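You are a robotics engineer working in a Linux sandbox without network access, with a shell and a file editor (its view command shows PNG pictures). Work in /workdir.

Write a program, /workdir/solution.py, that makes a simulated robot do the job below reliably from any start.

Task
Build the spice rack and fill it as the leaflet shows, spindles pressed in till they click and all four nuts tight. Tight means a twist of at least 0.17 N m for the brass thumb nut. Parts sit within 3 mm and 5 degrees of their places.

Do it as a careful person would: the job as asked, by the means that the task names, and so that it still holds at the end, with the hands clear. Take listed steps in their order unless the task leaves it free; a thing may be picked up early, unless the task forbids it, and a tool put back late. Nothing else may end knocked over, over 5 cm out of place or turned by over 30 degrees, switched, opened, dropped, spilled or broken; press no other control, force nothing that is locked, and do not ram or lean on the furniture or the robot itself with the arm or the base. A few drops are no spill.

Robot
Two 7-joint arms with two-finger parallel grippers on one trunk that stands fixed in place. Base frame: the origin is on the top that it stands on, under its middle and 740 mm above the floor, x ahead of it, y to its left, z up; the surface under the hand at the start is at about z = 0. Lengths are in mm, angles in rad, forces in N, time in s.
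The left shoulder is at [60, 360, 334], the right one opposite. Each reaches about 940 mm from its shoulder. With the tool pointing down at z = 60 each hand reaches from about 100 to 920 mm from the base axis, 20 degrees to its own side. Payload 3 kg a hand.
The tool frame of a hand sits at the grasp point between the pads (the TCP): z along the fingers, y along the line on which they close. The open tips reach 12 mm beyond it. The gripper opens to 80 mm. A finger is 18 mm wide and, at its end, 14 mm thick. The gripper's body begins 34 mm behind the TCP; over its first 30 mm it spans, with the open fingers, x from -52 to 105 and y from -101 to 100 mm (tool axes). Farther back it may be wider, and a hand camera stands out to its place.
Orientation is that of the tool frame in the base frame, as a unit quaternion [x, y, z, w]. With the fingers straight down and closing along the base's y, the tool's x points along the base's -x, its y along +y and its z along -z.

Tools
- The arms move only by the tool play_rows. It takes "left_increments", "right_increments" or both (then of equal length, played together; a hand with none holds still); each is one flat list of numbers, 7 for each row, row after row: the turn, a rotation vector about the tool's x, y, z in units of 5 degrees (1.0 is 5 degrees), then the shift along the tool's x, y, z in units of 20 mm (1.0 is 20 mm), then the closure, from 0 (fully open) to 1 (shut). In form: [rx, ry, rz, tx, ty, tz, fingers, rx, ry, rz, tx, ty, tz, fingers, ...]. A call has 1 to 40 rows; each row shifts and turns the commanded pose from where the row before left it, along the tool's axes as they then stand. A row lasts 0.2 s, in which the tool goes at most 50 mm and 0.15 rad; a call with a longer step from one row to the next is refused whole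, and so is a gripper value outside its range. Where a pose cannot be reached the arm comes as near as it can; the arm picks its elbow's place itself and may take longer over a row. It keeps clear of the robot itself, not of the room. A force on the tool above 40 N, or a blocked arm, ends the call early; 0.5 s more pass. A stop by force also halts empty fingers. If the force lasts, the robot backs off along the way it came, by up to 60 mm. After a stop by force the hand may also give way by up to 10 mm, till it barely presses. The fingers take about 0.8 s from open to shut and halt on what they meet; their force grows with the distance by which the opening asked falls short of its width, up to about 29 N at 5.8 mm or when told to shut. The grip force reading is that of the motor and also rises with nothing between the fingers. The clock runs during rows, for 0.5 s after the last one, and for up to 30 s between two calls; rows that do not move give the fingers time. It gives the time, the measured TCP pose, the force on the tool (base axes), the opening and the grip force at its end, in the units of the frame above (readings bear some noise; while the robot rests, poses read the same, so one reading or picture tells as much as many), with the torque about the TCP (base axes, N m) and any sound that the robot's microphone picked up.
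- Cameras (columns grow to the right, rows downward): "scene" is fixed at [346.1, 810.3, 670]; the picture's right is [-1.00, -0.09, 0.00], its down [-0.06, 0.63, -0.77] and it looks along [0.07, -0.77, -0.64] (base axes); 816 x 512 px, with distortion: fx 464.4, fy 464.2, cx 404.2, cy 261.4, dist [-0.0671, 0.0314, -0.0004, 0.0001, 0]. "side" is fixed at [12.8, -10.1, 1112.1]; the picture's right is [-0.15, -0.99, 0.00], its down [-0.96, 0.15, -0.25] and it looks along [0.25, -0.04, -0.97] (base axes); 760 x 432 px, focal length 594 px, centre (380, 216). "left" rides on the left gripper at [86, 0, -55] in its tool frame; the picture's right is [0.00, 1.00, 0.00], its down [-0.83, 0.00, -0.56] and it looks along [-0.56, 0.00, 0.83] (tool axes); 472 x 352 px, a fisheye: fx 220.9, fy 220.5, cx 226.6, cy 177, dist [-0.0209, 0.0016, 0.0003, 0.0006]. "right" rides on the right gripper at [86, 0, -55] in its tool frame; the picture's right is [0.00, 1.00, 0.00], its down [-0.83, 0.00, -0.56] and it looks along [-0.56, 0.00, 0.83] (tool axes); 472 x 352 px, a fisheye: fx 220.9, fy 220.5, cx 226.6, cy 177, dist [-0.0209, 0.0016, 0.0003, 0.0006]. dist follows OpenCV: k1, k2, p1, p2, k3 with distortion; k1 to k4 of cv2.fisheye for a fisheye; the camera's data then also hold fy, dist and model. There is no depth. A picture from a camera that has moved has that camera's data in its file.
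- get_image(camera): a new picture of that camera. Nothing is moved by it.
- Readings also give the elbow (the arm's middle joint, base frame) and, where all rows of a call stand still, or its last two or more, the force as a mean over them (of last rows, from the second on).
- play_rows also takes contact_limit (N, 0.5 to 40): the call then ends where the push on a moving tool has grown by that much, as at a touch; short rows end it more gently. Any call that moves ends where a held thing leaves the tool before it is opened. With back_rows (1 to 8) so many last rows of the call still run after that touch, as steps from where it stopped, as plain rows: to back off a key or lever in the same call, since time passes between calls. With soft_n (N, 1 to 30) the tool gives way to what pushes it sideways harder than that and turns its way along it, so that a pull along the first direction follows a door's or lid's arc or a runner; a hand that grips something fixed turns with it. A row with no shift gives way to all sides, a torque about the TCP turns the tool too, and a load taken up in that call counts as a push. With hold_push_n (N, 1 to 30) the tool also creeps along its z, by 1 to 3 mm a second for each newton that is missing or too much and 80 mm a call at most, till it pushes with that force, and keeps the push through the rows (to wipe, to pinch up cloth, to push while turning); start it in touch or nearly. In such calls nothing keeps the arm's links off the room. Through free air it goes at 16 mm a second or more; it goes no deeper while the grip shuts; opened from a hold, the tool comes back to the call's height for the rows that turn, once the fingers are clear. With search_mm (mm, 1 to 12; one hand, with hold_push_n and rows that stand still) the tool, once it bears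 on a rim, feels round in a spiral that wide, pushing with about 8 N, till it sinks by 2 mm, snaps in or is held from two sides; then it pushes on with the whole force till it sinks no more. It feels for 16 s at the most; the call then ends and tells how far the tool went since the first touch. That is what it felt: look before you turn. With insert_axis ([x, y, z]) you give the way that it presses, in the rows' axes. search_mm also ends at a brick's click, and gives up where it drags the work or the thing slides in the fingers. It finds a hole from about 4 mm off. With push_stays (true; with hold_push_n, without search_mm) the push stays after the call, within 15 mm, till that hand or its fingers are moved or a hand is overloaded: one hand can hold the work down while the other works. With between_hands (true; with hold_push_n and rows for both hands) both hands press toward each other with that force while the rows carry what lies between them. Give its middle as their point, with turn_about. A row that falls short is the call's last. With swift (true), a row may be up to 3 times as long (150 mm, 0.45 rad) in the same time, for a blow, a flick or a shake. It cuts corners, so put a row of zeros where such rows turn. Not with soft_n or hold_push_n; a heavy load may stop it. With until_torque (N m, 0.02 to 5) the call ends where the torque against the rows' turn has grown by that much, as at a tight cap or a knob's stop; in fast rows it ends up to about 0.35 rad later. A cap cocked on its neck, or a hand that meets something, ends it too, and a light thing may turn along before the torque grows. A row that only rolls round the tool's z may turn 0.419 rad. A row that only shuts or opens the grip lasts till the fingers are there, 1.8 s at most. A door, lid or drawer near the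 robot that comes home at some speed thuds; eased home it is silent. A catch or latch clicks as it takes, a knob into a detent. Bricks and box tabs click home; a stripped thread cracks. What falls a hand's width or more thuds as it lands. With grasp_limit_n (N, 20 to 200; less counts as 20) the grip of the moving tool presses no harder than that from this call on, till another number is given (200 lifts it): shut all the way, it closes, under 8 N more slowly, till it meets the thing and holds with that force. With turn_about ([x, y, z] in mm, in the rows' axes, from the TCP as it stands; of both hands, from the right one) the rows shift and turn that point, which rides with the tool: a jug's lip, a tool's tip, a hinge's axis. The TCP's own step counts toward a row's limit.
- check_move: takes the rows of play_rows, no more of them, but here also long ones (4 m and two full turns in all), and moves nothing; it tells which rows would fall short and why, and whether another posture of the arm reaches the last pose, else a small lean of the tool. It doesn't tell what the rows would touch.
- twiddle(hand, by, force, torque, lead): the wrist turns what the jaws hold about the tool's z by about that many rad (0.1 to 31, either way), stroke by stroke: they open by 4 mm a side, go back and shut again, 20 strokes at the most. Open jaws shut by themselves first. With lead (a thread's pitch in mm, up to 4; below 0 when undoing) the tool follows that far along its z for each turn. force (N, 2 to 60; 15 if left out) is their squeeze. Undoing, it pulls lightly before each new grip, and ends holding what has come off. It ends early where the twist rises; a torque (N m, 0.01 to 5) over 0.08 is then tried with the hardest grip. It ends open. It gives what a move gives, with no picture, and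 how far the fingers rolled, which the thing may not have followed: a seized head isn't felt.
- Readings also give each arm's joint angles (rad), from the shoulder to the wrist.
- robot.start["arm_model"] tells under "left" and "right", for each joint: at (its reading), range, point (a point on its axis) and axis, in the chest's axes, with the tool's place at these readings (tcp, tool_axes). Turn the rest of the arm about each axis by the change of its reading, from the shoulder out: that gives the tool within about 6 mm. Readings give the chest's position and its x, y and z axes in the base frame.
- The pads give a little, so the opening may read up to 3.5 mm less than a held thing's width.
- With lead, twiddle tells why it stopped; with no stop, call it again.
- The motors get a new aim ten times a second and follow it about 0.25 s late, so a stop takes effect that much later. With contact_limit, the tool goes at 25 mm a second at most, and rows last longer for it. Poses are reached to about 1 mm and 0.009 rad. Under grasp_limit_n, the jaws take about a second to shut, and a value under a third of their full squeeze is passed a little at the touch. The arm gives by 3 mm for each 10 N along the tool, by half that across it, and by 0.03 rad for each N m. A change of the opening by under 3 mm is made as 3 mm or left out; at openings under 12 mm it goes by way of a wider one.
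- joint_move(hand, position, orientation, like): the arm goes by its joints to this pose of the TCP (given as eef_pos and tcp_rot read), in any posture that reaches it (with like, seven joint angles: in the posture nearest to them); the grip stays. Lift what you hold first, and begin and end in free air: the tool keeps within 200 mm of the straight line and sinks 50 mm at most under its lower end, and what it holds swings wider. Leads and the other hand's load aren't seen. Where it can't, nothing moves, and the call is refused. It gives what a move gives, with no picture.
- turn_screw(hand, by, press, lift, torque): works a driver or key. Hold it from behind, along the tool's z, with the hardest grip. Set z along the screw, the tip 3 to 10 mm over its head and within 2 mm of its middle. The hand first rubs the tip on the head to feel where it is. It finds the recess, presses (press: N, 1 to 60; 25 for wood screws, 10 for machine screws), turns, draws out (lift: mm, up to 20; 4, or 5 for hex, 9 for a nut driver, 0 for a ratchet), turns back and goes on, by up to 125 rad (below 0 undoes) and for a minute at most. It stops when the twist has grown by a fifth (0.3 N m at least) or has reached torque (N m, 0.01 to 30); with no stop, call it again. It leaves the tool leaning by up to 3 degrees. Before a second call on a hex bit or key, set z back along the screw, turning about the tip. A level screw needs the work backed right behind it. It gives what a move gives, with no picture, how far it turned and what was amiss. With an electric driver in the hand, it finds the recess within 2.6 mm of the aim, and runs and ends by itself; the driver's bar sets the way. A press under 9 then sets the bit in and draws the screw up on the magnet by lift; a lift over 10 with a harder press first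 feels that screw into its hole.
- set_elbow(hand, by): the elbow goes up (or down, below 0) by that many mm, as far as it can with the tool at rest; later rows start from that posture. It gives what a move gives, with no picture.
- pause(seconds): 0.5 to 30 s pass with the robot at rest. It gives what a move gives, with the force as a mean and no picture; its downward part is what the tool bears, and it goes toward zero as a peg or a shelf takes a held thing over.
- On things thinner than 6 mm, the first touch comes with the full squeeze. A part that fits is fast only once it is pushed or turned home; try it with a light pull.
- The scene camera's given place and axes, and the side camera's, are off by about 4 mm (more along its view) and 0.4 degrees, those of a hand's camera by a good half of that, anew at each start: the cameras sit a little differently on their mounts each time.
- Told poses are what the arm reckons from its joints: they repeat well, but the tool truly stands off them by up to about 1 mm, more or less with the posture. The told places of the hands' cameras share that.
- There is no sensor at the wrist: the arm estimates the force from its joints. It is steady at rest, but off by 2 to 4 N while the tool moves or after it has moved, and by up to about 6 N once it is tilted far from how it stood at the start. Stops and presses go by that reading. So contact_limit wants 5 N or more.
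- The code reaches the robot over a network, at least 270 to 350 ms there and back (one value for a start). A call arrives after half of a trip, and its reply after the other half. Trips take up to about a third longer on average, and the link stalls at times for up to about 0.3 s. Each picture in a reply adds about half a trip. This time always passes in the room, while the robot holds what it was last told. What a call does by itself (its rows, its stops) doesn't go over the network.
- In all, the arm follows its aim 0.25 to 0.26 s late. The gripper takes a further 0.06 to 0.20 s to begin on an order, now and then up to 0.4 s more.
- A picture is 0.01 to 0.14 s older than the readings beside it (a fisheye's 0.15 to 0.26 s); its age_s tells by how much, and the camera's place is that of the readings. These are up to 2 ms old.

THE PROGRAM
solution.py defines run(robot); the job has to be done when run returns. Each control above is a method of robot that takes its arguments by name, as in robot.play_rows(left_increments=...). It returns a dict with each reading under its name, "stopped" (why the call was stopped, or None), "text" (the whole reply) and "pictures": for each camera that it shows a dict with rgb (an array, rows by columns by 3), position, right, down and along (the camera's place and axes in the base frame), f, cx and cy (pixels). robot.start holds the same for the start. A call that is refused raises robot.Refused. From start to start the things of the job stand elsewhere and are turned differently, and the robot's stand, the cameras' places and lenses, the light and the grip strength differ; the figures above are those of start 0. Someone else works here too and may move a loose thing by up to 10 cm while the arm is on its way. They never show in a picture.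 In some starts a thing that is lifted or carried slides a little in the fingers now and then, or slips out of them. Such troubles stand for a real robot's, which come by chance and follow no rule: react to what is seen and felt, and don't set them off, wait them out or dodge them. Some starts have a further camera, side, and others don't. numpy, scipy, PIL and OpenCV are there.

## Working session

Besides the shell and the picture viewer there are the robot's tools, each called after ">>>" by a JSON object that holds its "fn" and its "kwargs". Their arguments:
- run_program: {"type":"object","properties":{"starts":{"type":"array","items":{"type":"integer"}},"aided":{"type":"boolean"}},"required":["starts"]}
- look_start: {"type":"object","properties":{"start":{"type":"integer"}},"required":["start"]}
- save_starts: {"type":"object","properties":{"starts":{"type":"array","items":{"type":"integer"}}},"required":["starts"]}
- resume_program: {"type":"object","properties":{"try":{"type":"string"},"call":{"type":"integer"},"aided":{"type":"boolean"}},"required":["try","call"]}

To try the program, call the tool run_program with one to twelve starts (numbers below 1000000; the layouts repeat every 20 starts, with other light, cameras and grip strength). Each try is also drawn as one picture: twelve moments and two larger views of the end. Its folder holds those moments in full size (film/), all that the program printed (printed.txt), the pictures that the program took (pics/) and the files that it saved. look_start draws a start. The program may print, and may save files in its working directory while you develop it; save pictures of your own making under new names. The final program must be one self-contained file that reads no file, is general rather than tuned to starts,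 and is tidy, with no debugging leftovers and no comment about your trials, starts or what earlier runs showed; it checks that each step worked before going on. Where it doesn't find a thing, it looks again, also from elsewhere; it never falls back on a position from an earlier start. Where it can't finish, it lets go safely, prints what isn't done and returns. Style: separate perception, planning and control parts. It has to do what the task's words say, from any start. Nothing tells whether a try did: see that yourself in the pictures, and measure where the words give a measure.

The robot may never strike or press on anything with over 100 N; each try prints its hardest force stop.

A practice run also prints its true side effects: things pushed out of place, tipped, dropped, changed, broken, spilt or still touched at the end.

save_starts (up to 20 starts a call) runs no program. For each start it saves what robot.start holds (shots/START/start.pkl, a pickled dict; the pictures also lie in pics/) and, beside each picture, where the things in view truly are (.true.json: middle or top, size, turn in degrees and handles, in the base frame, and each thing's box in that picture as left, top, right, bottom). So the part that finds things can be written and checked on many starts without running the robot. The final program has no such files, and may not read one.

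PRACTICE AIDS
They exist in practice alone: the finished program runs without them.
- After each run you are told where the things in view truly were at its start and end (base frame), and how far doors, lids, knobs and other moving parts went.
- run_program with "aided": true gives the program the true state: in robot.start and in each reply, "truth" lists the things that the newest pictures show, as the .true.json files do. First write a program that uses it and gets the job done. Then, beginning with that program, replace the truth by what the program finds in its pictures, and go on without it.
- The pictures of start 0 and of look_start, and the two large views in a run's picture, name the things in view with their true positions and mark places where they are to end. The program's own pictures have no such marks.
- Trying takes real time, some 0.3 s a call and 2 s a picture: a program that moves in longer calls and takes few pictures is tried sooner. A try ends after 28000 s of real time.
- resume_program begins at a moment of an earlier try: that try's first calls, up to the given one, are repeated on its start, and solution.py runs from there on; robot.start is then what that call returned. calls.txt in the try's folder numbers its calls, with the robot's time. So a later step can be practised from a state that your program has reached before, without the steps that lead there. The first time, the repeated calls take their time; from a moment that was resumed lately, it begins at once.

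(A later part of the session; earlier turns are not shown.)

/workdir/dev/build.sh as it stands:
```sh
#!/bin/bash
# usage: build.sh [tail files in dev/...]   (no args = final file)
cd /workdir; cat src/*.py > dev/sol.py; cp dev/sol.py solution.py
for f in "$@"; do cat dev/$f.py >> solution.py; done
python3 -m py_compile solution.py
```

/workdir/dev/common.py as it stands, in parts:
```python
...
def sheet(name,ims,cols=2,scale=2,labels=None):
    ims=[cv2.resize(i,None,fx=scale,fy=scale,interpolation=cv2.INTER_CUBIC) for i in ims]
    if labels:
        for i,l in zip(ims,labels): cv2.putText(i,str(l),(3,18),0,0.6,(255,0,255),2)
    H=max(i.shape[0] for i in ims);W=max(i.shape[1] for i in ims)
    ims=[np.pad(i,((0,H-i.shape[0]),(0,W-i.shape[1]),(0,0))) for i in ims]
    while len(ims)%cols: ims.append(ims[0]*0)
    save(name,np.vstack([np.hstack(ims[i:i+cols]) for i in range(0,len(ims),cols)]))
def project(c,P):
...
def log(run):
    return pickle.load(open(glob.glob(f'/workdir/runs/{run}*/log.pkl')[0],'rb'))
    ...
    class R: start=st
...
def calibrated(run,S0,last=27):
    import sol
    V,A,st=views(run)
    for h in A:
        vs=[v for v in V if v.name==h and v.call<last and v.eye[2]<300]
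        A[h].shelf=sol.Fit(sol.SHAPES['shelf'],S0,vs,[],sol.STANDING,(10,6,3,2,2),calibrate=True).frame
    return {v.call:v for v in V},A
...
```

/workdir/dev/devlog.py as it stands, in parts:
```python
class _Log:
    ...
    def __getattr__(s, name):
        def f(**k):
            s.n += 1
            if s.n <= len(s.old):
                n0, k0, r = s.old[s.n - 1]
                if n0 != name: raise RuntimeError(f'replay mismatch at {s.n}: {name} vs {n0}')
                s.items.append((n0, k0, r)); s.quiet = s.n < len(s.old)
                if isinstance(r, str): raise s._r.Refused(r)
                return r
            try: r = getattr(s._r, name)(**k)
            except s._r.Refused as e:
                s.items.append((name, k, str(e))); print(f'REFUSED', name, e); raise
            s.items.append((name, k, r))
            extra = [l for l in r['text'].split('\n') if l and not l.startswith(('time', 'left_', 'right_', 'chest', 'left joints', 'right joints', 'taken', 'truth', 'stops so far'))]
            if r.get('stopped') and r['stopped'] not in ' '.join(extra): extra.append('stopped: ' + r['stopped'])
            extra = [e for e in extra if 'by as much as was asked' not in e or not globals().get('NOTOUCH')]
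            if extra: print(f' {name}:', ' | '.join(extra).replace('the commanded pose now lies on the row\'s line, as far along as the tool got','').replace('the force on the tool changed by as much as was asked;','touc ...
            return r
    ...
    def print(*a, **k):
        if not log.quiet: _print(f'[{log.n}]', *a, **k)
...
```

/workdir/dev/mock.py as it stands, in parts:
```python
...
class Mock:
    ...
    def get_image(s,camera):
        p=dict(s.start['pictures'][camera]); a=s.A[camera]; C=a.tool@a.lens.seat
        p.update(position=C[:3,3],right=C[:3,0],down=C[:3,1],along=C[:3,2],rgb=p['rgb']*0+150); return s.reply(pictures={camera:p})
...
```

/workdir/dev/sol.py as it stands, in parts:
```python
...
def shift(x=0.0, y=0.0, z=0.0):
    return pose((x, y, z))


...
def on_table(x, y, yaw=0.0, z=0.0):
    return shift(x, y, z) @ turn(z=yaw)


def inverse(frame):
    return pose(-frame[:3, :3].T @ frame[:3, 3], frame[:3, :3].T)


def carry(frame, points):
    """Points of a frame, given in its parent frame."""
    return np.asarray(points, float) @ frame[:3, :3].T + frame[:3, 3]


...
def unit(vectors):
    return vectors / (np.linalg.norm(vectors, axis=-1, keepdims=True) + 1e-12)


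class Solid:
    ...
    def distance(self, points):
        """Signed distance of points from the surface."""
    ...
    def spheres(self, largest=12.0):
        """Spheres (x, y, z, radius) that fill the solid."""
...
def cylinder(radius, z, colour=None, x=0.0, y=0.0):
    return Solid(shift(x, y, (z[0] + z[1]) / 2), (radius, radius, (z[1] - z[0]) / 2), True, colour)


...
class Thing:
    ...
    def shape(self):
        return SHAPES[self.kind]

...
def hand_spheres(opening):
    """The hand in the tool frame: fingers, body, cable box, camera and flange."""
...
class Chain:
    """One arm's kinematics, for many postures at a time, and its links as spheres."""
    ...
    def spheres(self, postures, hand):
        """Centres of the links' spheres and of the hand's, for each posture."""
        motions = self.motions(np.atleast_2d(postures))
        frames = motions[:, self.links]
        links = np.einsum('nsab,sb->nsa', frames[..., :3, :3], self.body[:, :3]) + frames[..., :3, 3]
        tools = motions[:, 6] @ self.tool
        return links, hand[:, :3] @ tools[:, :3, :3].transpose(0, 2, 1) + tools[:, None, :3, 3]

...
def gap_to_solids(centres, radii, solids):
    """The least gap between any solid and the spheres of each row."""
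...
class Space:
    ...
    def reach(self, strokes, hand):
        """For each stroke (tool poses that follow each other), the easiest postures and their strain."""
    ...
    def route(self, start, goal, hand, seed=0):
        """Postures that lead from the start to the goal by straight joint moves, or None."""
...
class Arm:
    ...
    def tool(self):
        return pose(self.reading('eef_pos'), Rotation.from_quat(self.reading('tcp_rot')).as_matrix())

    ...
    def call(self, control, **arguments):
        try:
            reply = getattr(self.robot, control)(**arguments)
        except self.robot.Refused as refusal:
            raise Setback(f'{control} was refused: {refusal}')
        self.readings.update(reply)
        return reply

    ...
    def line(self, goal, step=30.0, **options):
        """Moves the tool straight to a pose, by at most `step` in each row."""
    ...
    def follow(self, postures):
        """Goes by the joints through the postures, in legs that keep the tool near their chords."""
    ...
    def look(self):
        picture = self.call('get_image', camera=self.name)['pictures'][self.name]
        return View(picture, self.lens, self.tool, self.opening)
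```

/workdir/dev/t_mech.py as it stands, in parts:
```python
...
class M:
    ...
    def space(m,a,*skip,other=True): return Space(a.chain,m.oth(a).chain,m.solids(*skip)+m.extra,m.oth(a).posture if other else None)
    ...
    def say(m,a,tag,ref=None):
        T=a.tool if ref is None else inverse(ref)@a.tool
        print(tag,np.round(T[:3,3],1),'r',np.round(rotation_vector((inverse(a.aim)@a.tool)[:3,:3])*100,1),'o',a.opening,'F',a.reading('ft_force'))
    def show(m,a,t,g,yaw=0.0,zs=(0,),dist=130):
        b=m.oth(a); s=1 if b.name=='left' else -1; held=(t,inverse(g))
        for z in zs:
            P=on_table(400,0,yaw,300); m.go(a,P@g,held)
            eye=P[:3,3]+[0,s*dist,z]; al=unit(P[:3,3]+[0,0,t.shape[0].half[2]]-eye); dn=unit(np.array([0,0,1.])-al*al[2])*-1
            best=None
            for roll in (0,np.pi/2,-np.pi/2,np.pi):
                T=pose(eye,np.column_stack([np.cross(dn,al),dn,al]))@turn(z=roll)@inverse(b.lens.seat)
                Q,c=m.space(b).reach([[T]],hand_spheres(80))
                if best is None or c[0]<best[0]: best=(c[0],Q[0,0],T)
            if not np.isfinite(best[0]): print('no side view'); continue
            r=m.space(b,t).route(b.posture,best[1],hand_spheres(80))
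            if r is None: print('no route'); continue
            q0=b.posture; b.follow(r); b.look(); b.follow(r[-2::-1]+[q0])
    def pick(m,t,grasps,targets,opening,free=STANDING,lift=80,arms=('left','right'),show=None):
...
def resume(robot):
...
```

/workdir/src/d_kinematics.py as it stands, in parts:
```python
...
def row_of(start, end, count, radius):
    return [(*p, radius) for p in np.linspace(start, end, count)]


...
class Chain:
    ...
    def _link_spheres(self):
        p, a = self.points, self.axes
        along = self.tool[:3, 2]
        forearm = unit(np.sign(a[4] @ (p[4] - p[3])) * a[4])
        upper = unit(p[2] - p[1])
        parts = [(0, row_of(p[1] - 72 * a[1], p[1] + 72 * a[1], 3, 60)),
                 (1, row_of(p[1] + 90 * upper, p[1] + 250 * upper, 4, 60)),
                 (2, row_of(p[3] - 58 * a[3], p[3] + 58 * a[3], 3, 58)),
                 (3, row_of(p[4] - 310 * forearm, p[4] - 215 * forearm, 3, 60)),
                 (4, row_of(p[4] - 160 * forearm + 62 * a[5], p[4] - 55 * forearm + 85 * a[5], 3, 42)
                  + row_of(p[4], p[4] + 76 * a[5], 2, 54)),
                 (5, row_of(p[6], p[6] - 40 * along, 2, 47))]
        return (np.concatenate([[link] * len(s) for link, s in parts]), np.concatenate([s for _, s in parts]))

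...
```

```bash
cd /workdir/dev; python3 - <<'EOF'
s=open('t_mech.py').read()
s=s.replace("Q,c=m.space(b).reach([[T]],hand_spheres(80))\n                if best is None or c[0]<best[0]: best=(c[0],Q[0,0],T)","Q,c=m.space(b).reach([[shift(y=s*120)@T,T]],hand_spheres(80))\n                if (best is None or c[0]<best[0]) and m.space(b,t).route(b.posture,Q[0,0],hand_spheres(80)) is not None: best=(c[0],Q[0,0],T)")
s=s.replace("if not np.isfinite(best[0]): print","if best is None or not np.isfinite(best[0]): print")
s=s.replace("b.follow(r); b.look(); b.follow","b.follow(r); T0=b.aim; b.line(best[2]); b.look(); b.line(T0); b.follow")
s=s.replace("P=on_table(400,0,yaw,300)","P=on_table(420,-s*100,yaw,400)")
open('t_mech.py','w').write(s)
EOF
./build.sh t_mech cfg devlog; python3 mock.py 5 | cut -c1-150 | grep -v "grip\|down\|push\|fit\|shelf"
```

```text
[0] grooved rail left cost 0.11 gap 15.2
[47] bored rail right cost 0.96 gap 17.3
[89] nut left cost 0.08 gap 15.0
[124] calls 124 real time 9, cpu 10
```

>>> {"fn": "resume_program", "kwargs": {"try": "015_start5", "call": 233}}

```text
start 5: the program ran to its end; ended at 570 s after 127 calls; force stops 0; side effects: sr nut0 is still touched; picture: runs/016_start5/film.png
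truly, at the start (base frame, mm): rack shelf board middle [304.0, -175.0, 45.0], turned 91.0 degrees; end board middle [219.0, 65.0, 25.0], turned -4.0 degrees; end board middle [211.0, -658.0, 25.0], turned 65.0 degrees; bored rail middle [169.0, 200.0, 5.0], turned 2.0 degrees; grooved rail middle [463.0, 222.0, 5.0], turned -10.0 degrees; back board middle [365.0, -500.0, 46.0], turned 16.0 degrees; paprika jar middle [435.0, -293.0, 46.0], turned 48.0 degrees; turmeric jar middle [454.0, 82.0, 46.0], turned -27.0 degrees; oregano jar middle [196.0, -395.0, 46.0], turned -108.0 degrees; pepper jar middle [483.0, -92.0, 46.0], turned 116.0 degrees; gallery spindle middle [304.0, -467.0, 40.0], turned -74.0 degrees; gallery spindle middle [352.0, -454.0, 40.0], turned -74.0 degrees; gallery spindle middle [400.0, -440.0, 40.0], turned -74.0 degrees; brass thumb nut middle [326.0, 96.0, 9.0], turned 74.0 degrees; brass thumb nut middle [368.0, 42.0, 9.0], turned 121.0 degrees; brass thumb nut middle [64.0, 112.0, 9.0], turned 78.0 degrees
truly, at the end (base frame, mm): rack shelf board middle [304.0, -176.0, 45.0], turned 92.0 degrees; end board middle [299.0, -48.0, 43.0], turned 92.0 degrees; end board middle [310.0, -302.0, 43.0], turned 92.0 degrees; bored rail middle [342.0, -174.0, 73.0], turned 92.0 degrees; grooved rail middle [266.0, -177.0, 73.0], turned -88.0 degrees; back board middle [266.0, -177.0, 42.0], turned 92.0 degrees; paprika jar middle [435.0, -293.0, 46.0], turned 48.0 degrees; turmeric jar middle [471.0, 32.0, 22.0], turned 18.0 degrees; oregano jar middle [196.0, -395.0, 46.0], turned -108.0 degrees; pepper jar middle [483.0, -92.0, 46.0], turned 116.0 degrees; gallery spindle middle [339.0, -118.0, 42.0], turned -88.0 degrees; gallery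 spindle middle [342.0, -174.0, 42.0], turned 2.0 degrees; gallery spindle middle [344.0, -230.0, 42.0], turned -88.0 degrees; brass thumb nut middle [260.0, -50.0, 92.0], turned 48.0 degrees; brass thumb nut middle [368.0, 42.0, 9.0], turned 121.0 degrees; brass thumb nut middle [64.0, 112.0, 9.0], turned 78.0 degrees
[0] grooved rail left cost 0.11 gap 15.2
[10] fit [ 1.1 -1.1  0.   0.   0.  -0.9] 0.82
[14] grip [ 0.  -0.1 13.3] r [-0.  -0.2 -0.1] o 19.1 F [-1.1 -0.3  0.5]
[22] REFUSED joint_move it found no way there; nothing moved
[24] REFUSED joint_move it found no way there; nothing moved
[41] shelf [-0.2 -0.   0.1] 83
[44] down [-0.7 38.1 81.4] r [0. 0. 0.] o 19.1 F [-1.2 -1.5  1. ]
[49] bored rail right cost 0.96 gap 17.3
[59] fit [0.1 0.1 0.  0.  0.  0.2] 0.99
[63] grip [-0.4 -0.3 13.8] r [-0.1 -0.4  0. ] o 19.5 F [-1.  -1.2  0.6]
[71] REFUSED joint_move it found no way there; nothing moved
[83] shelf [0. 0. 0.] 33
[86] down [ -0.2 -37.5  81.9] r [0. 0. 0.] o 19.5 F [-0.8 -1.7  0.2]
[91] nut left cost 0.08 gap 14.8
[101] fit [ 0.3 -0.2  0.   0.   0.   0. ] 0.82
[105] grip [ 0.4  0.2 13.8] r [ 0.3  0.1 -0.1] o 21.0 F [-1.8 -1.1 -0.2]
[112] REFUSED joint_move it found no way there; nothing moved
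[123] shelf [-0.1 -0.4 -0.3] 47
[126] down [127.6  37.9  98. ] r [0. 0. 0.] o 21.0 F [-2.4 -0.1  0.8]
[127] calls 127 real time 149, cpu 12
```

```bash
cd /workdir/dev; python3 - <<'EOF'
from common import *
it=log('016')[1]
print([i+1 for i,(n,k,r) in enumerate(it) if n=='get_image'])
for i,(n,k,r) in enumerate(it[:22]):
    if n!='get_image' and not isinstance(r,str): print(i+1,n,r['left_eef_pos'],np.round(r['left_joint angles'],2),r['left_ft_force'])
P=lambda i:list(it[i-1][2]['pictures'].values())[0]['rgb']
L=[i+1 for i,(n,k,r) in enumerate(it) if n=='get_image'][:6]
sheet('o.png',[P(i) for i in L],3,0.9,L)
EOF
```

```text
[6, 10, 13, 15, 18, 30, 40, 41, 43, 45, 47, 49, 56, 59, 62, 64, 67, 75, 82, 83, 85, 87, 89, 91, 98, 101, 104, 106, 109, 116, 122, 123, 125, 127]
1 joint_move [406.9, 596.4, 657.2] [-0.51 -0.45 -0.06  1.75 -0.03  1.6  -0.76] [-1.3, -1.1, -0.5]
2 joint_move [406.9, 596.4, 657.2] [-0.51 -0.45 -0.06  1.75 -0.03  1.6  -0.76] [-0.5, -1.2, -0.8]
3 joint_move [531.4, 379.4, 389.7] [-0.06 -0.34  0.02  2.31 -0.    1.05  0.55] [0.3, 0.9, -0.6]
4 joint_move [373.9, 198.5, 153.3] [ 0.36 -0.22  0.12  2.87  0.06  0.49  1.83] [-1.3, -0.2, -0.5]
5 joint_move [468.2, 252.2, 113.4] [0.24 0.08 0.02 2.66 0.   0.4  1.65] [-0.7, -0.3, 0.3]
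7 joint_move [430.3, 172.8, 140.0] [ 0.32 -0.01  0.15  2.68  0.    0.48  0.8 ] [-0.5, 0.5, -0.5]
8 joint_move [462.8, 222.0, 93.6] [ 0.3   0.15  0.02  2.64 -0.01  0.34  0.16] [-1.2, -1.1, 0.3]
9 play_rows [463.0, 222.1, 93.3] [ 0.3   0.16  0.02  2.64 -0.01  0.34  0.16] [-0.8, -1.5, 0.3]
11 play_rows [464.5, 220.3, 38.7] [ 0.31  0.34  0.02  2.6  -0.03  0.2   0.17] [-2.9, -0.7, 1.4]
12 play_rows [464.2, 220.7, 13.3] [ 0.31  0.42  0.01  2.58 -0.03  0.14  0.17] [-1.1, -0.3, 0.5]
14 play_rows [464.1, 220.8, 13.3] [ 0.31  0.42  0.01  2.58 -0.03  0.14  0.17] [-1.1, -0.3, 0.5]
16 play_rows [463.8, 220.9, 33.3] [ 0.31  0.35  0.02  2.6  -0.03  0.18  0.17] [-0.6, 0.0, -0.9]
17 play_rows [463.9, 220.6, 113.9] [ 0.3   0.09  0.03  2.64 -0.01  0.4   0.16] [-0.4, -0.7, -0.5]
19 joint_move [437.0, 127.7, 202.3] [ 0.41 -0.1   0.14  2.57  0.02  0.68  0.35] [-1.6, 0.2, 0.0]
20 joint_move [420.2, 99.9, 414.1] [ 0.6  -0.36  0.03  2.24  0.01  1.26  0.62] [-2.5, -0.6, -2.2]
21 joint_move [420.1, 99.7, 413.4] [ 0.6  -0.36  0.03  2.24  0.01  1.26  0.62] [-2.7, 0.3, -1.4]
```

View /workdir/dev/o.png

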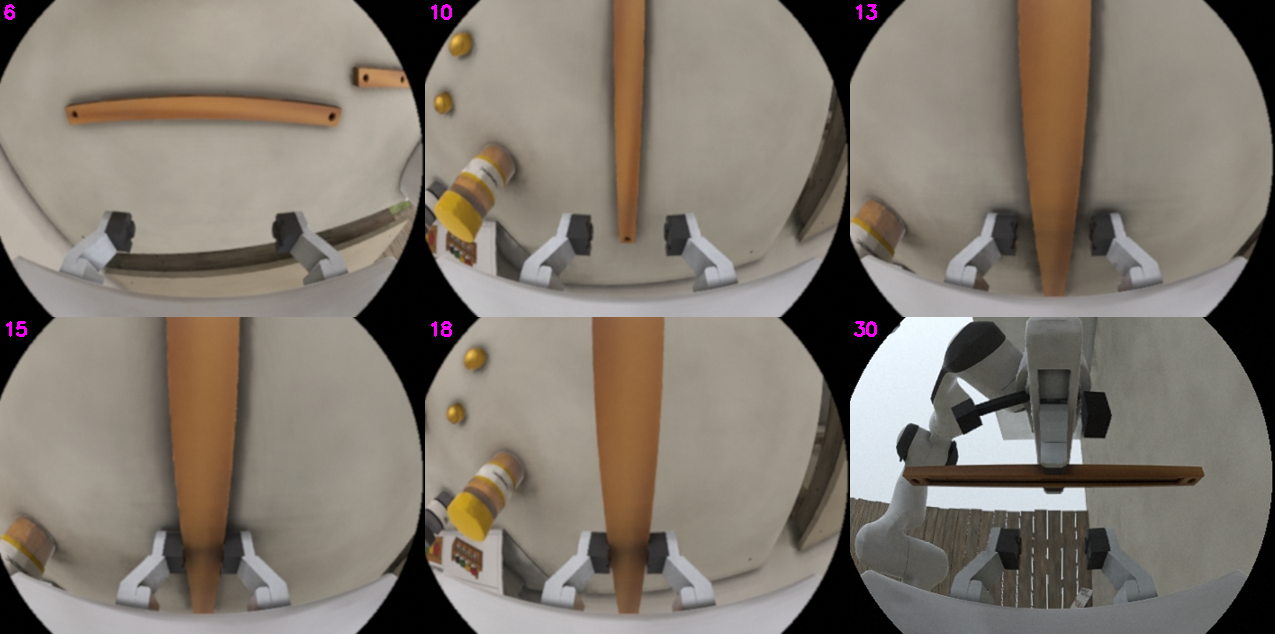

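```bash
cd /workdir/dev; python3 - <<'EOF'
from common import *
it=log('016')[1]
P=lambda i:list(it[i-1][2]['pictures'].values())[0]['rgb']
L=[40,49,98,101,116,127]
sheet('o.png',[P(i) for i in L],3,1,L)
for i,(n,k,r) in enumerate(it[:40]):
    if i>17 and n!='get_image' and not isinstance(r,str): print(i+1,n,k.get('hand',list(k)[0][:5]),r['left_eef_pos'],r['right_eef_pos'],r['time'])
EOF
```

```text
19 joint_move left [437.0, 127.7, 202.3] [406.7, -596.4, 656.2] 374.0
20 joint_move left [420.2, 99.9, 414.1] [406.8, -596.2, 656.2] 375.8
21 joint_move right [420.1, 99.7, 413.4] [393.1, -619.4, 554.5] 383.0
23 play_rows right [420.1, 99.7, 413.4] [487.5, -512.6, 607.3] 388.2
25 play_rows right [420.1, 99.7, 413.4] [486.5, -189.0, 605.6] 395.4
26 joint_move right [420.1, 99.7, 413.4] [447.1, -142.2, 428.6] 397.6
27 joint_move right [420.0, 99.7, 413.3] [325.0, -102.0, 381.8] 399.9
28 joint_move right [420.2, 99.9, 413.4] [419.8, -49.2, 342.2] 401.6
29 play_rows right [420.0, 99.7, 413.4] [420.1, 70.0, 341.8] 403.4
31 play_rows right [420.0, 99.7, 413.4] [419.1, -49.3, 342.0] 405.8
32 joint_move right [420.0, 99.5, 413.4] [325.1, -102.8, 381.6] 407.5
33 joint_move right [420.1, 99.6, 413.4] [428.8, -124.4, 455.0] 409.4
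34 joint_move right [420.0, 99.5, 413.4] [486.0, -190.4, 606.1] 411.3
35 joint_move right [420.1, 99.6, 413.4] [486.4, -511.9, 607.8] 413.5
36 joint_move right [420.0, 99.6, 413.4] [392.7, -617.7, 555.0] 415.8
37 joint_move right [420.0, 99.6, 413.4] [406.8, -596.5, 655.3] 418.1
38 joint_move left [382.5, -59.0, 299.9] [406.4, -596.9, 655.3] 419.9
39 joint_move left [265.7, -176.3, 160.5] [406.4, -596.9, 655.3] 421.5
```

View /workdir/dev/o.png

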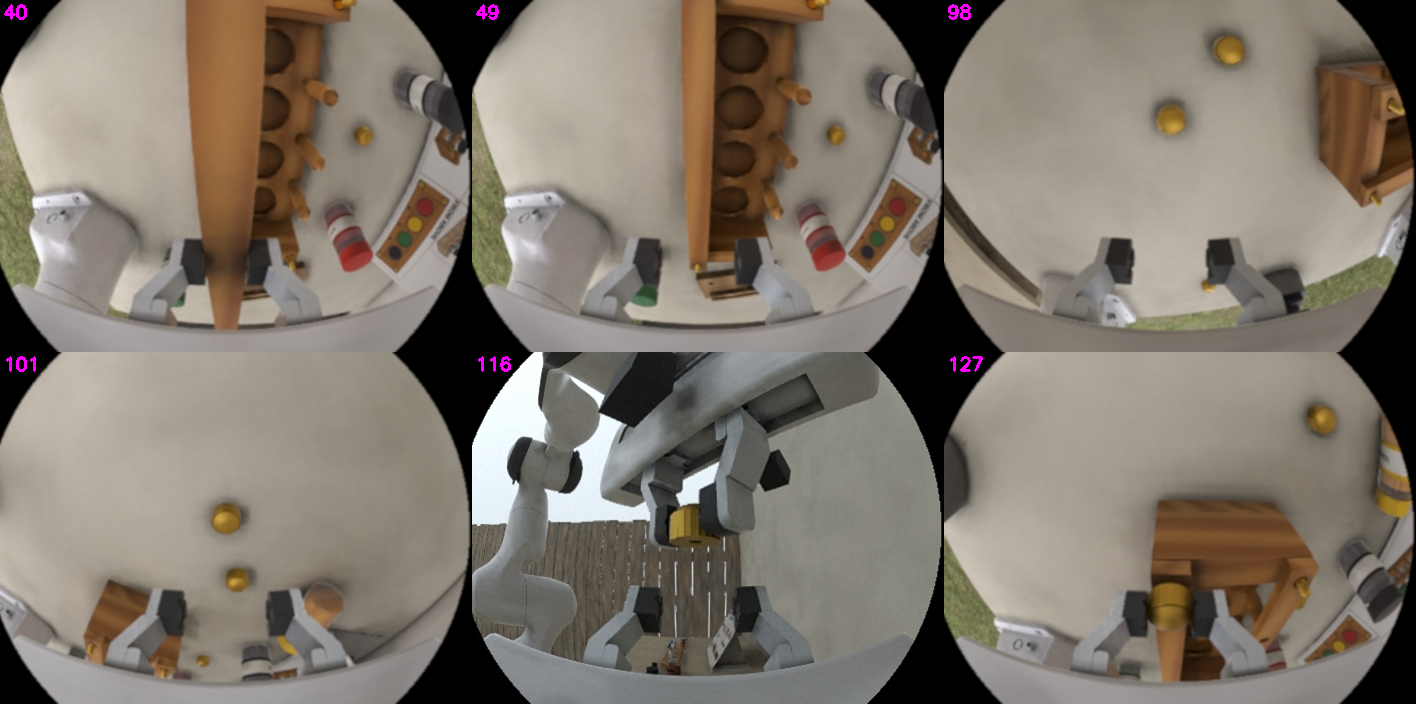

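```bash
cd /workdir/dev; ls ../runs/016*/film; python3 - <<'EOF'
from common import *
from sol import *
V,A=calibrated('010',on_table(304,-175,np.radians(91)))
it=log('016')[1]; ims=[];L=[]
for i,(n,k,r) in enumerate(it):
    if n=='get_image':
        c=list(r['pictures'].values())[0]; p=project(c,[454,82,46]); d=np.array([454,82,46])-c['position']
        if 0<p[0]<472 and 0<p[1]<330 and unit(d)@c['along']>.45:
            im=np.pad(c['rgb'],((60,60),(60,60),(0,0))); x,y=p.astype(int); ims.append(im[y:y+120,x:x+120]); L.append(i+1)
sheet('o.png',ims,8,1.3,L)
EOF
```

```text
00_142s.png
01_159s.png
02_188s.png
03_209s.png
04_234s.png
05_275s.png
06_308s.png
07_364s.png
08_409s.png
09_454s.png
10_533s.png
11_570s.png
```

View /workdir/dev/o.png

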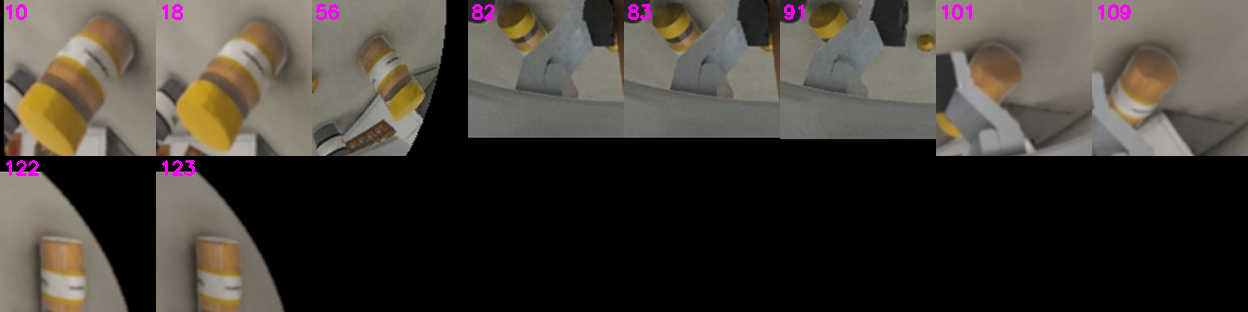

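```bash
cd /workdir/dev; python3 - <<'EOF'
from common import *
from sol import *
st,it=log('016'); st=log('010')[0]
C={h:Chain(st['arm_model'][h],np.array(st['chest position'])) for h in('left','right')}
jar=[cylinder(22,(0,92),None,454,82)]
prev=None
for i,(n,k,r) in enumerate(it):
    if isinstance(r,str): continue
    if prev is not None and 50<i<106 and n!='get_image':
        for h in C:
            q0,q1=np.array(prev[h+'_joint angles']),np.array(r[h+'_joint angles'])
            if np.abs(q0-q1).max()>.05:
                Q=np.linspace(q0,q1,30); H=hand_spheres(80); l,t=C[h].spheres(Q,H)
                g=min(gap_to_solids(t,H[:,3],jar).min(),gap_to_solids(l,C[h].body[:,3],jar).min())
                if g<150: print(i+1,n,h,prev[h+'_eef_pos'],r[h+'_eef_pos'],np.round(q1-q0,2),'gap %.0f'%g,'dt %.1f'%(r['time']-prev['time']))
    prev=r
EOF
```

```text
55 joint_move right [492.4, 18.5, 297.6] [169.3, 169.6, 113.1] [ 0.62  0.26  0.02  0.17 -0.02 -0.35 -0.85] gap 110 dt 2.3Traceback (most recent call last):
  File "<stdin>", line 11, in <module>
KeyError: 'left_joint angles'
```

```bash
cd /workdir/dev; python3 - <<'EOF'
from common import *
from sol import *
st,it=log('016'); st=log('010')[0]
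C={h:Chain(st['arm_model'][h],np.array(st['chest position'])) for h in('left','right')}
jar=[cylinder(22,(0,92),None,454,82)]
prev=None
for i,(n,k,r) in enumerate(it):
    if isinstance(r,str) or n=='get_image': continue
    if prev is not None and 50<i<106:
        for h in C:
            q0,q1=np.array(prev[h+'_joint angles']),np.array(r[h+'_joint angles'])
            if np.abs(q0-q1).max()>.05:
                Q=np.linspace(q0,q1,30); H=hand_spheres(80); l,t=C[h].spheres(Q,H)
                g=min(gap_to_solids(t,H[:,3],jar).min(),gap_to_solids(l,C[h].body[:,3],jar).min())
                if g<150: print(i+1,n,h,prev[h+'_eef_pos'],r[h+'_eef_pos'],np.round(q1-q0,2),'gap %.0f'%g,'dt %.1f'%(r['time']-prev['time']))
    prev=r
print(it[55][2].keys())
EOF
```

```text
55 joint_move right [492.4, 18.5, 297.6] [169.3, 169.6, 113.1] [ 0.62  0.26  0.02  0.17 -0.02 -0.35 -0.85] gap 110 dt 2.3
73 joint_move left [420.0, 49.3, 422.3] [420.4, 49.6, 341.7] [ 0.14  0.26 -0.18 -0.12 -0.23  0.07 -0.2 ] gap 58 dt 1.4
74 play_rows left [420.4, 49.6, 341.7] [420.0, -70.7, 341.9] [ 0.15  0.11  0.12 -0.2   0.17 -0.17 -0.03] gap 50 dt 1.7
76 play_rows left [420.0, -70.7, 341.9] [419.5, 49.6, 342.3] [-0.16 -0.13 -0.12  0.21 -0.17  0.15  0.03] gap 50 dt 2.1
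77 joint_move left [419.5, 49.6, 342.3] [419.9, 49.6, 422.1] [-0.1  -0.25  0.14  0.11  0.23 -0.04  0.2 ] gap 61 dt 1.5
97 joint_move left [456.4, 138.7, 303.5] [297.2, 104.8, 113.6] [ 0.34  0.2  -0.02  0.41  0.01 -0.53 -0.74] gap 71 dt 2.1
99 joint_move left [297.2, 104.8, 113.6] [326.2, 96.2, 94.5] [-0.1   0.13  0.05 -0.09 -0.03 -0.04  2.34] gap 43 dt 4.7
102 play_rows left [326.2, 96.2, 94.4] [326.3, 96.0, 38.7] [ 0.03  0.21 -0.05 -0.04 -0.09 -0.17  0.07] gap 31 dt 1.9
103 play_rows left [326.3, 96.0, 38.7] [326.3, 96.2, 14.0] [ 0.03  0.1  -0.03 -0.03 -0.02 -0.07  0.01] gap 27 dt 1.7
dict_keys(['stopped', 'text', 'taken', 'pictures'])
```

```bash
cd /workdir/dev; python3 - <<'EOF'
from common import *
from sol import *
st,it=log('016'); st=log('010')[0]
C={h:Chain(st['arm_model'][h],np.array(st['chest position'])) for h in('left','right')}
jar=cylinder(22,(0,92),None,454,82)
for i in range(67,81):
    n,k,r=it[i-1]
    if isinstance(r,str): print(i,'refused',np.round(k['like'],2),np.round(k['position'])); continue
    if n=='get_image': continue
    q=np.array(r['left_joint angles']); H=hand_spheres(80); l,t=C['left'].spheres(q,H); P=np.concatenate([l,t],1)[0]; R=np.concatenate([C['left'].body[:,3],H[:,3]])
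    d=jar.distance(P)-R; j=d.argmin()
    print(i,n,k.get('hand',''),q,np.round(k.get('like',0),2) if k.get('hand')=='left' else '',j,np.round(P[j]),R[j],round(d[j]),r['time'],r['right_eef_pos'])
EOF
```

```text
68 joint_move right [-0.569 -0.447 -0.019  1.747 -0.01   1.604 -0.787]  0 [ 99. 299. 334.] 60.0 402 467.3 [343.7, 91.6, 273.8]
69 joint_move right [-0.569 -0.447 -0.019  1.747 -0.01   1.604 -0.787]  0 [ 99. 299. 334.] 60.0 402 468.9 [419.9, -100.1, 413.3]
70 joint_move left [-0.297 -0.065  0.208  2.152  1.107  2.005 -0.225] [-0.32 -0.06  0.23  2.15  1.11  2.01 -0.22] 41 [460. 256. 371.] 10.5 307 473.1 [419.6, -100.0, 413.5]
71 refused [-0.07  0.32  0.48  2.55  2.22  2.41  0.34] [420.  49. 422.]
72 play_rows  [-0.124  0.332  0.534  2.552  2.204  2.396  0.328]  81 [420. 121. 273.] 46.0 138 480.3 [419.6, -100.0, 413.5]
73 joint_move left [0.019 0.592 0.351 2.431 1.979 2.466 0.127] [0.02 0.59 0.35 2.44 1.98 2.46 0.13] 81 [421. 120. 192.] 46.0 58 481.7 [419.6, -100.1, 413.5]
74 play_rows  [0.166 0.705 0.476 2.231 2.152 2.299 0.101]  16 [412.  98. 193.] 54.0 50 483.4 [419.6, -99.7, 413.5]
76 play_rows  [0.01  0.579 0.358 2.442 1.983 2.452 0.133]  81 [420. 122. 195.] 46.0 61 485.5 [419.6, -99.8, 413.4]
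77 joint_move left [-0.091  0.325  0.499  2.552  2.213  2.407  0.335] [-0.07  0.32  0.48  2.55  2.22  2.41  0.34] 81 [421. 122. 274.] 46.0 138 487.0 [419.6, -99.7, 413.4]
78 joint_move left [-0.307 -0.059  0.216  2.149  1.1    2.004 -0.225] [-0.33 -0.06  0.24  2.15  1.1   2.01 -0.23] 41 [461. 258. 369.] 10.5 306 489.7 [419.6, -99.7, 413.5]
79 joint_move left [-0.545 -0.449 -0.038  1.749 -0.016  1.6   -0.782] [-0.57 -0.45 -0.02  1.75 -0.01  1.6  -0.79] 0 [ 98. 298. 334.] 60.0 403 492.3 [419.5, -99.6, 413.4]
80 joint_move right [-0.545 -0.449 -0.037  1.749 -0.017  1.602 -0.782]  0 [ 98. 298. 334.] 60.0 403 494.5 [402.2, -134.6, 305.1]
```

```bash
cd /workdir/dev; python3 - <<'EOF'
from common import *
it=log('016')[1]
P=lambda i:list(it[i-1][2]['pictures'].values())[0]['rgb']
F=[np.array(Image.open(f'/workdir/runs/016_start5/film/{n}.png').convert('RGB')) for n in('09_454s','10_533s')]
F=[cv2.resize(f,(560,int(560*f.shape[0]/f.shape[1]))) for f in F]
sheet('o.png',[P(67),P(91)]+F,2,1,[67,91,'454s','533s'])
EOF
```

```text
(no output)
```

View /workdir/dev/o.png

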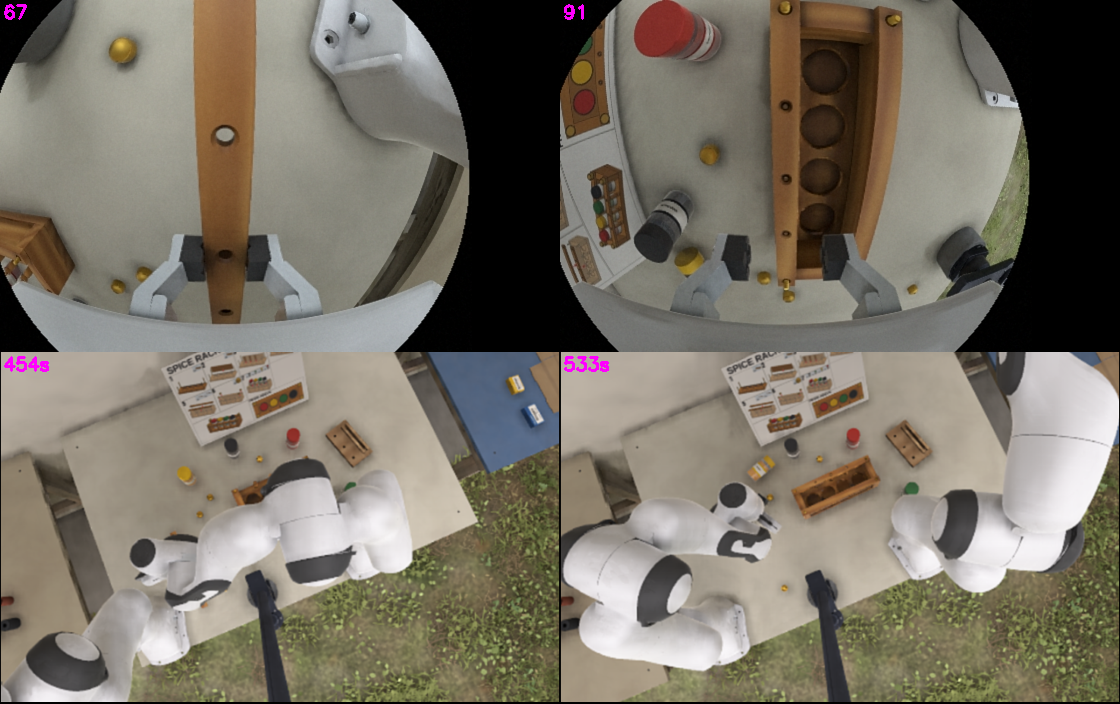

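```bash
cd /workdir/dev; python3 - <<'EOF'
from common import *
from sol import *
st=log('010')[0]
c=Chain(st['arm_model']['left'],np.array(st['chest position']))
print(np.round(carry(inverse(c.tool),c.points[4:]))); print(np.round(carry(inverse(c.tool),c.body[-4:,:3])),c.links)
jar=cylinder(22,(0,92),None,454,82)
Q=np.linspace([0.019,0.592,0.351,2.431,1.979,2.466,0.127],[0.166,0.705,0.476,2.231,2.152,2.299,0.101],7)
l,t=c.spheres(Q,hand_spheres(80)); print(np.round(l[:,-1]),np.round(jar.distance(l[:,-1])-47))
EOF
```

```text
[[  69.   54. -207.]
 [  69.   54. -207.]
 [  -0.   -0. -100.]]
[[  69.   54. -207.]
 [  22.  114. -207.]
 [  -0.   -0. -100.]
 [  -0.   -0. -140.]] [0 0 0 1 1 1 1 2 2 2 3 3 3 4 4 4 4 4 5 5]
[[421. 110. 215.]
 [423.  90. 214.]
 [424.  70. 214.]
 [425.  51. 214.]
 [424.  30. 214.]
 [423.  10. 215.]
 [420. -10. 216.]] [78. 76. 75. 77. 81. 88. 98.]
```

```bash
cd /workdir; python3 - <<'EOF'
p='src/d_kinematics.py'; s=open(p).read()
s=s.replace("(5, row_of(p[6], p[6] - 40 * along, 2, 47))]","(5, row_of(self.tool[:3, 3] - 205 * along, self.tool[:3, 3] - 250 * along, 2, 50))]")
open(p,'w').write(s)
EOF
cd dev; cat > t_nut.py <<'EOF'
def run(robot):
    m=resume(robot); a=m.A['left']; a.closure=1.0
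    for i in range(4):
        r=a.call('twiddle',hand='left',by=31.0,lead=1.0,torque=0.22); a.aim=a.tool; a.closure=1-a.opening/80
        m.say(a,'tw',a.shelf); print(r['time'],{k:v for k,v in r.items() if not k.startswith(('left_','right_','chest','text','pict','time','stops'))}); a.look()
        if 'rise' in r['text'] or r['stopped']: break
EOF
./build.sh t_mech t_nut cfg devlog; tail -1 ../runs/016*/calls.txt
```

```text
356 569.4 s get_image
```

>>> {"fn": "resume_program", "kwargs": {"try": "016_start5", "call": 356}}

```text
start 5: the program ran to its end; ended at 727 s after 6 calls; force stops 0; side effects: none; picture: runs/017_start5/film.png
truly, at the start (base frame, mm): rack shelf board middle [304.0, -175.0, 45.0], turned 91.0 degrees; end board middle [219.0, 65.0, 25.0], turned -4.0 degrees; end board middle [211.0, -658.0, 25.0], turned 65.0 degrees; bored rail middle [169.0, 200.0, 5.0], turned 2.0 degrees; grooved rail middle [463.0, 222.0, 5.0], turned -10.0 degrees; back board middle [365.0, -500.0, 46.0], turned 16.0 degrees; paprika jar middle [435.0, -293.0, 46.0], turned 48.0 degrees; turmeric jar middle [454.0, 82.0, 46.0], turned -27.0 degrees; oregano jar middle [196.0, -395.0, 46.0], turned -108.0 degrees; pepper jar middle [483.0, -92.0, 46.0], turned 116.0 degrees; gallery spindle middle [304.0, -467.0, 40.0], turned -74.0 degrees; gallery spindle middle [352.0, -454.0, 40.0], turned -74.0 degrees; gallery spindle middle [400.0, -440.0, 40.0], turned -74.0 degrees; brass thumb nut middle [326.0, 96.0, 9.0], turned 74.0 degrees; brass thumb nut middle [368.0, 42.0, 9.0], turned 121.0 degrees; brass thumb nut middle [64.0, 112.0, 9.0], turned 78.0 degrees
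truly, at the end (base frame, mm): rack shelf board middle [298.0, -168.0, 45.0], turned 89.0 degrees; end board middle [300.0, -41.0, 43.0], turned 89.0 degrees; end board middle [296.0, -295.0, 43.0], turned 89.0 degrees; bored rail middle [169.0, 200.0, 5.0], turned 2.0 degrees; grooved rail middle [260.0, -168.0, 73.0], turned -91.0 degrees; back board middle [260.0, -168.0, 42.0], turned 89.0 degrees; paprika jar middle [435.0, -293.0, 46.0], turned 48.0 degrees; turmeric jar middle [486.0, 37.0, 22.0], turned 36.0 degrees; oregano jar middle [196.0, -395.0, 46.0], turned -108.0 degrees; pepper jar middle [483.0, -92.0, 46.0], turned 116.0 degrees; gallery spindle middle [337.0, -113.0, 42.0], turned -91.0 degrees; gallery spindle middle [336.0, -169.0, 42.0], turned -1.0 degrees; gallery spindle middle [335.0, -225.0, 42.0], turned -91.0 degrees; brass thumb nut middle [262.0, -41.0, 86.0], turned 30.0 degrees; brass thumb nut middle [368.0, 42.0, 9.0], turned 121.0 degrees; brass thumb nut middle [64.0, 112.0, 9.0], turned 78.0 degrees
[1]  twiddle: fingers rolled: 19.373 | strokes: 7
[1] tw [130.6  38.4  96.9] r [0. 0. 0.] o 34.2 F [-0.8  0.8 -1.3]
[1] 631.4 {'stopped': None, 'fingers rolled': 19.373, 'strokes': 7}
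[3]  twiddle: fingers rolled: 15.708 | strokes: 6
[3] tw [134.6  37.6  95.6] r [0. 0. 0.] o 34.2 F [-1.6 -0.4 -1. ]
[3] 692.9 {'stopped': None, 'fingers rolled': 15.708, 'strokes': 6}
[5]  twiddle: fingers rolled: 3.211 | strokes: 4 | stopped: the twist at the wrist rose to the torque asked for
[5] tw [134.8  36.5  96. ] r [0. 0. 0.] o 34.0 F [ 1.5 -0.4 -1.9]
[5] 726.2 {'stopped': 'the twist at the wrist rose to the torque asked for', 'fingers rolled': 3.211, 'strokes': 4}
[6] calls 6 real time 193, cpu 2
```

```bash
cd /workdir/runs; for d in 006*; do echo $d $(stat -c %y $d/solution.py $d/film.png | cut -c12-19) $(grep real $d/printed.txt) $(tail -1 $d/calls.txt); done; stat -c %y 005*/film.png
```

```text
006_start1 16:54:46 00:00:00 real time 34, cpu 1 44 73.5 s joint_move
006_start10 16:55:00 00:00:00 real time 0, cpu 1
006_start11 16:55:13 00:00:00 real time 0, cpu 1
006_start12 16:54:57 00:00:00 real time 46, cpu 2 57 104.0 s joint_move
006_start2 16:54:45 00:00:00 real time 0, cpu 1
006_start3 16:54:45 00:00:00 real time 0, cpu 1
006_start4 16:55:00 00:00:00 real time 44, cpu 2 55 94.5 s joint_move
006_start5 16:54:45 00:00:00 real time 42, cpu 2 53 92.1 s joint_move
006_start6 16:54:59 00:00:00 real time 45, cpu 2 55 98.9 s joint_move
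006_start7 16:55:11 00:00:00 real time 40, cpu 2 50 90.3 s joint_move
006_start8 16:55:14 00:00:00 real time 40, cpu 2 54 95.0 s joint_move
006_start9 16:55:14 00:00:00 real time 33, cpu 2 43 75.2 s joint_move
1970-01-01 00:00:00.000000000 +0000tail: cannot open '006_start10/calls.txt' for reading: No such file or directory
tail: cannot open '006_start11/calls.txt' for reading: No such file or directory
tail: cannot open '006_start2/calls.txt' for reading: No such file or directory
tail: cannot open '006_start3/calls.txt' for reading: No such file or directory
```

View /workdir/runs/017_start5/film.png

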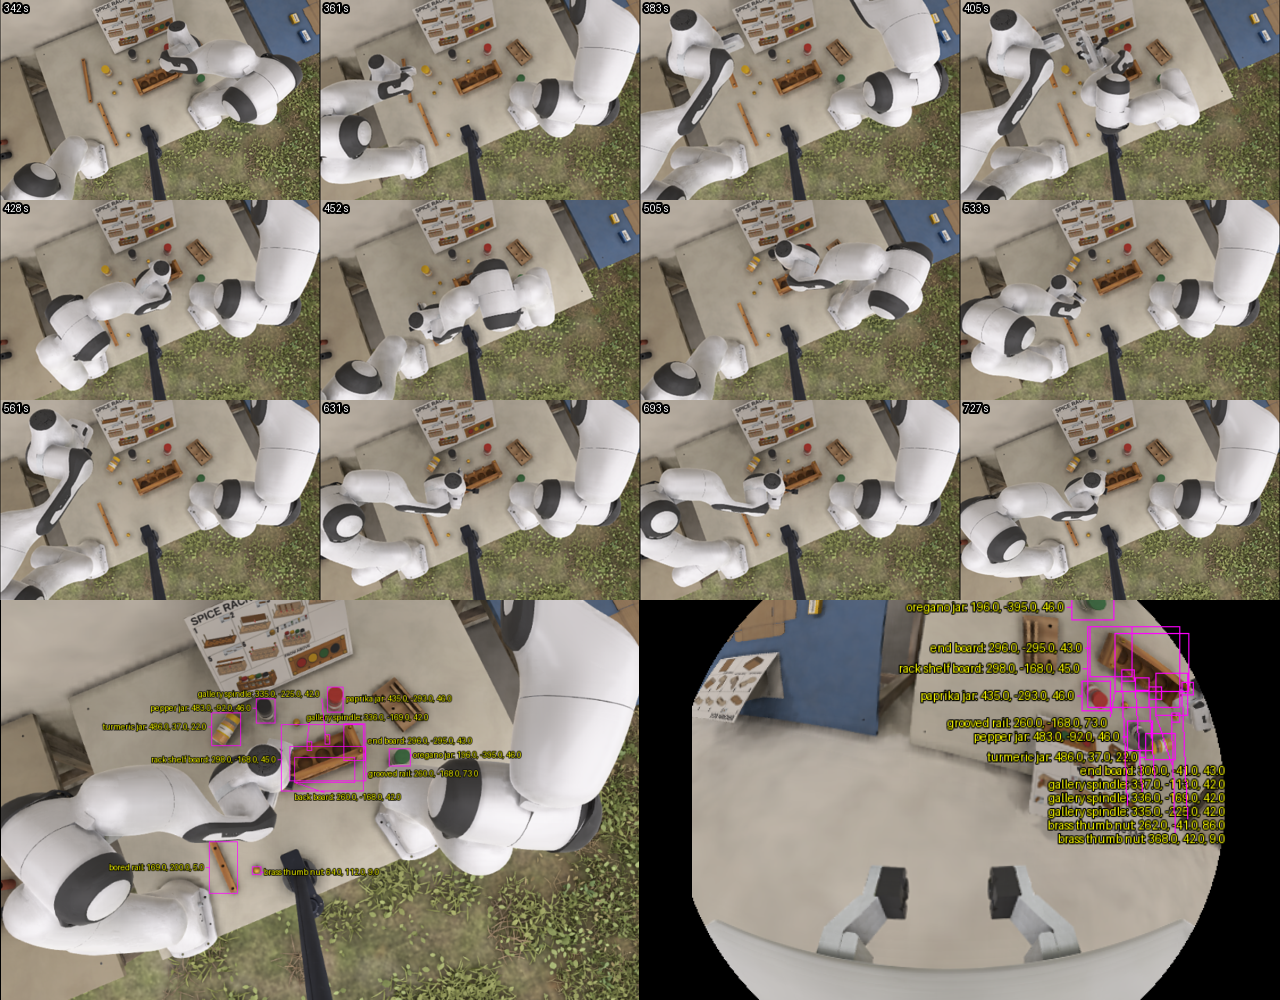

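```bash
cd /workdir/dev; cat > t_nut.py <<'EOF'
def run(robot):
    m=resume(robot); a=m.A['left']; a.closure=1.0
    def tr():
        r=robot.get_image(camera='side'); T=r['truth']; T=T['things'] if isinstance(T,dict) else T
        r2=robot.get_image(camera='left'); T=T+list(r2['truth'])
        s=[t for t in T if 'shelf' in t['name']]; n=[t for t in T if 'nut' in t['name'] and t['centre'][2]>50]
        return (s[0]['centre'][:2],s[0]['yaw']) if s else None,(n[0]['centre'][2],n[0]['yaw']) if n else None
    def tw(**k):
        r=a.call('twiddle',hand='left',**k); a.aim=a.tool; a.closure=1-a.opening/80
        print(k.get('torque'),np.round((inverse(a.shelf)@a.tool)[:3,3],1),'t',r['time'],tr()); return r
    for i in range(4):
        if tw(by=31.0,lead=1.0,torque=0.12)['stopped']: break
    for q in (.17,.22,.28,.35,.5):
        tw(by=1.5,torque=q)
EOF
sed -i "s/' | '.join(extra).replace(/' | '.join(extra).replace('the twist at the wrist rose to the torque asked for','torque').replace(/" devlog.py; ./build.sh t_mech t_nut cfg devlog
```

```text
(no output)
```

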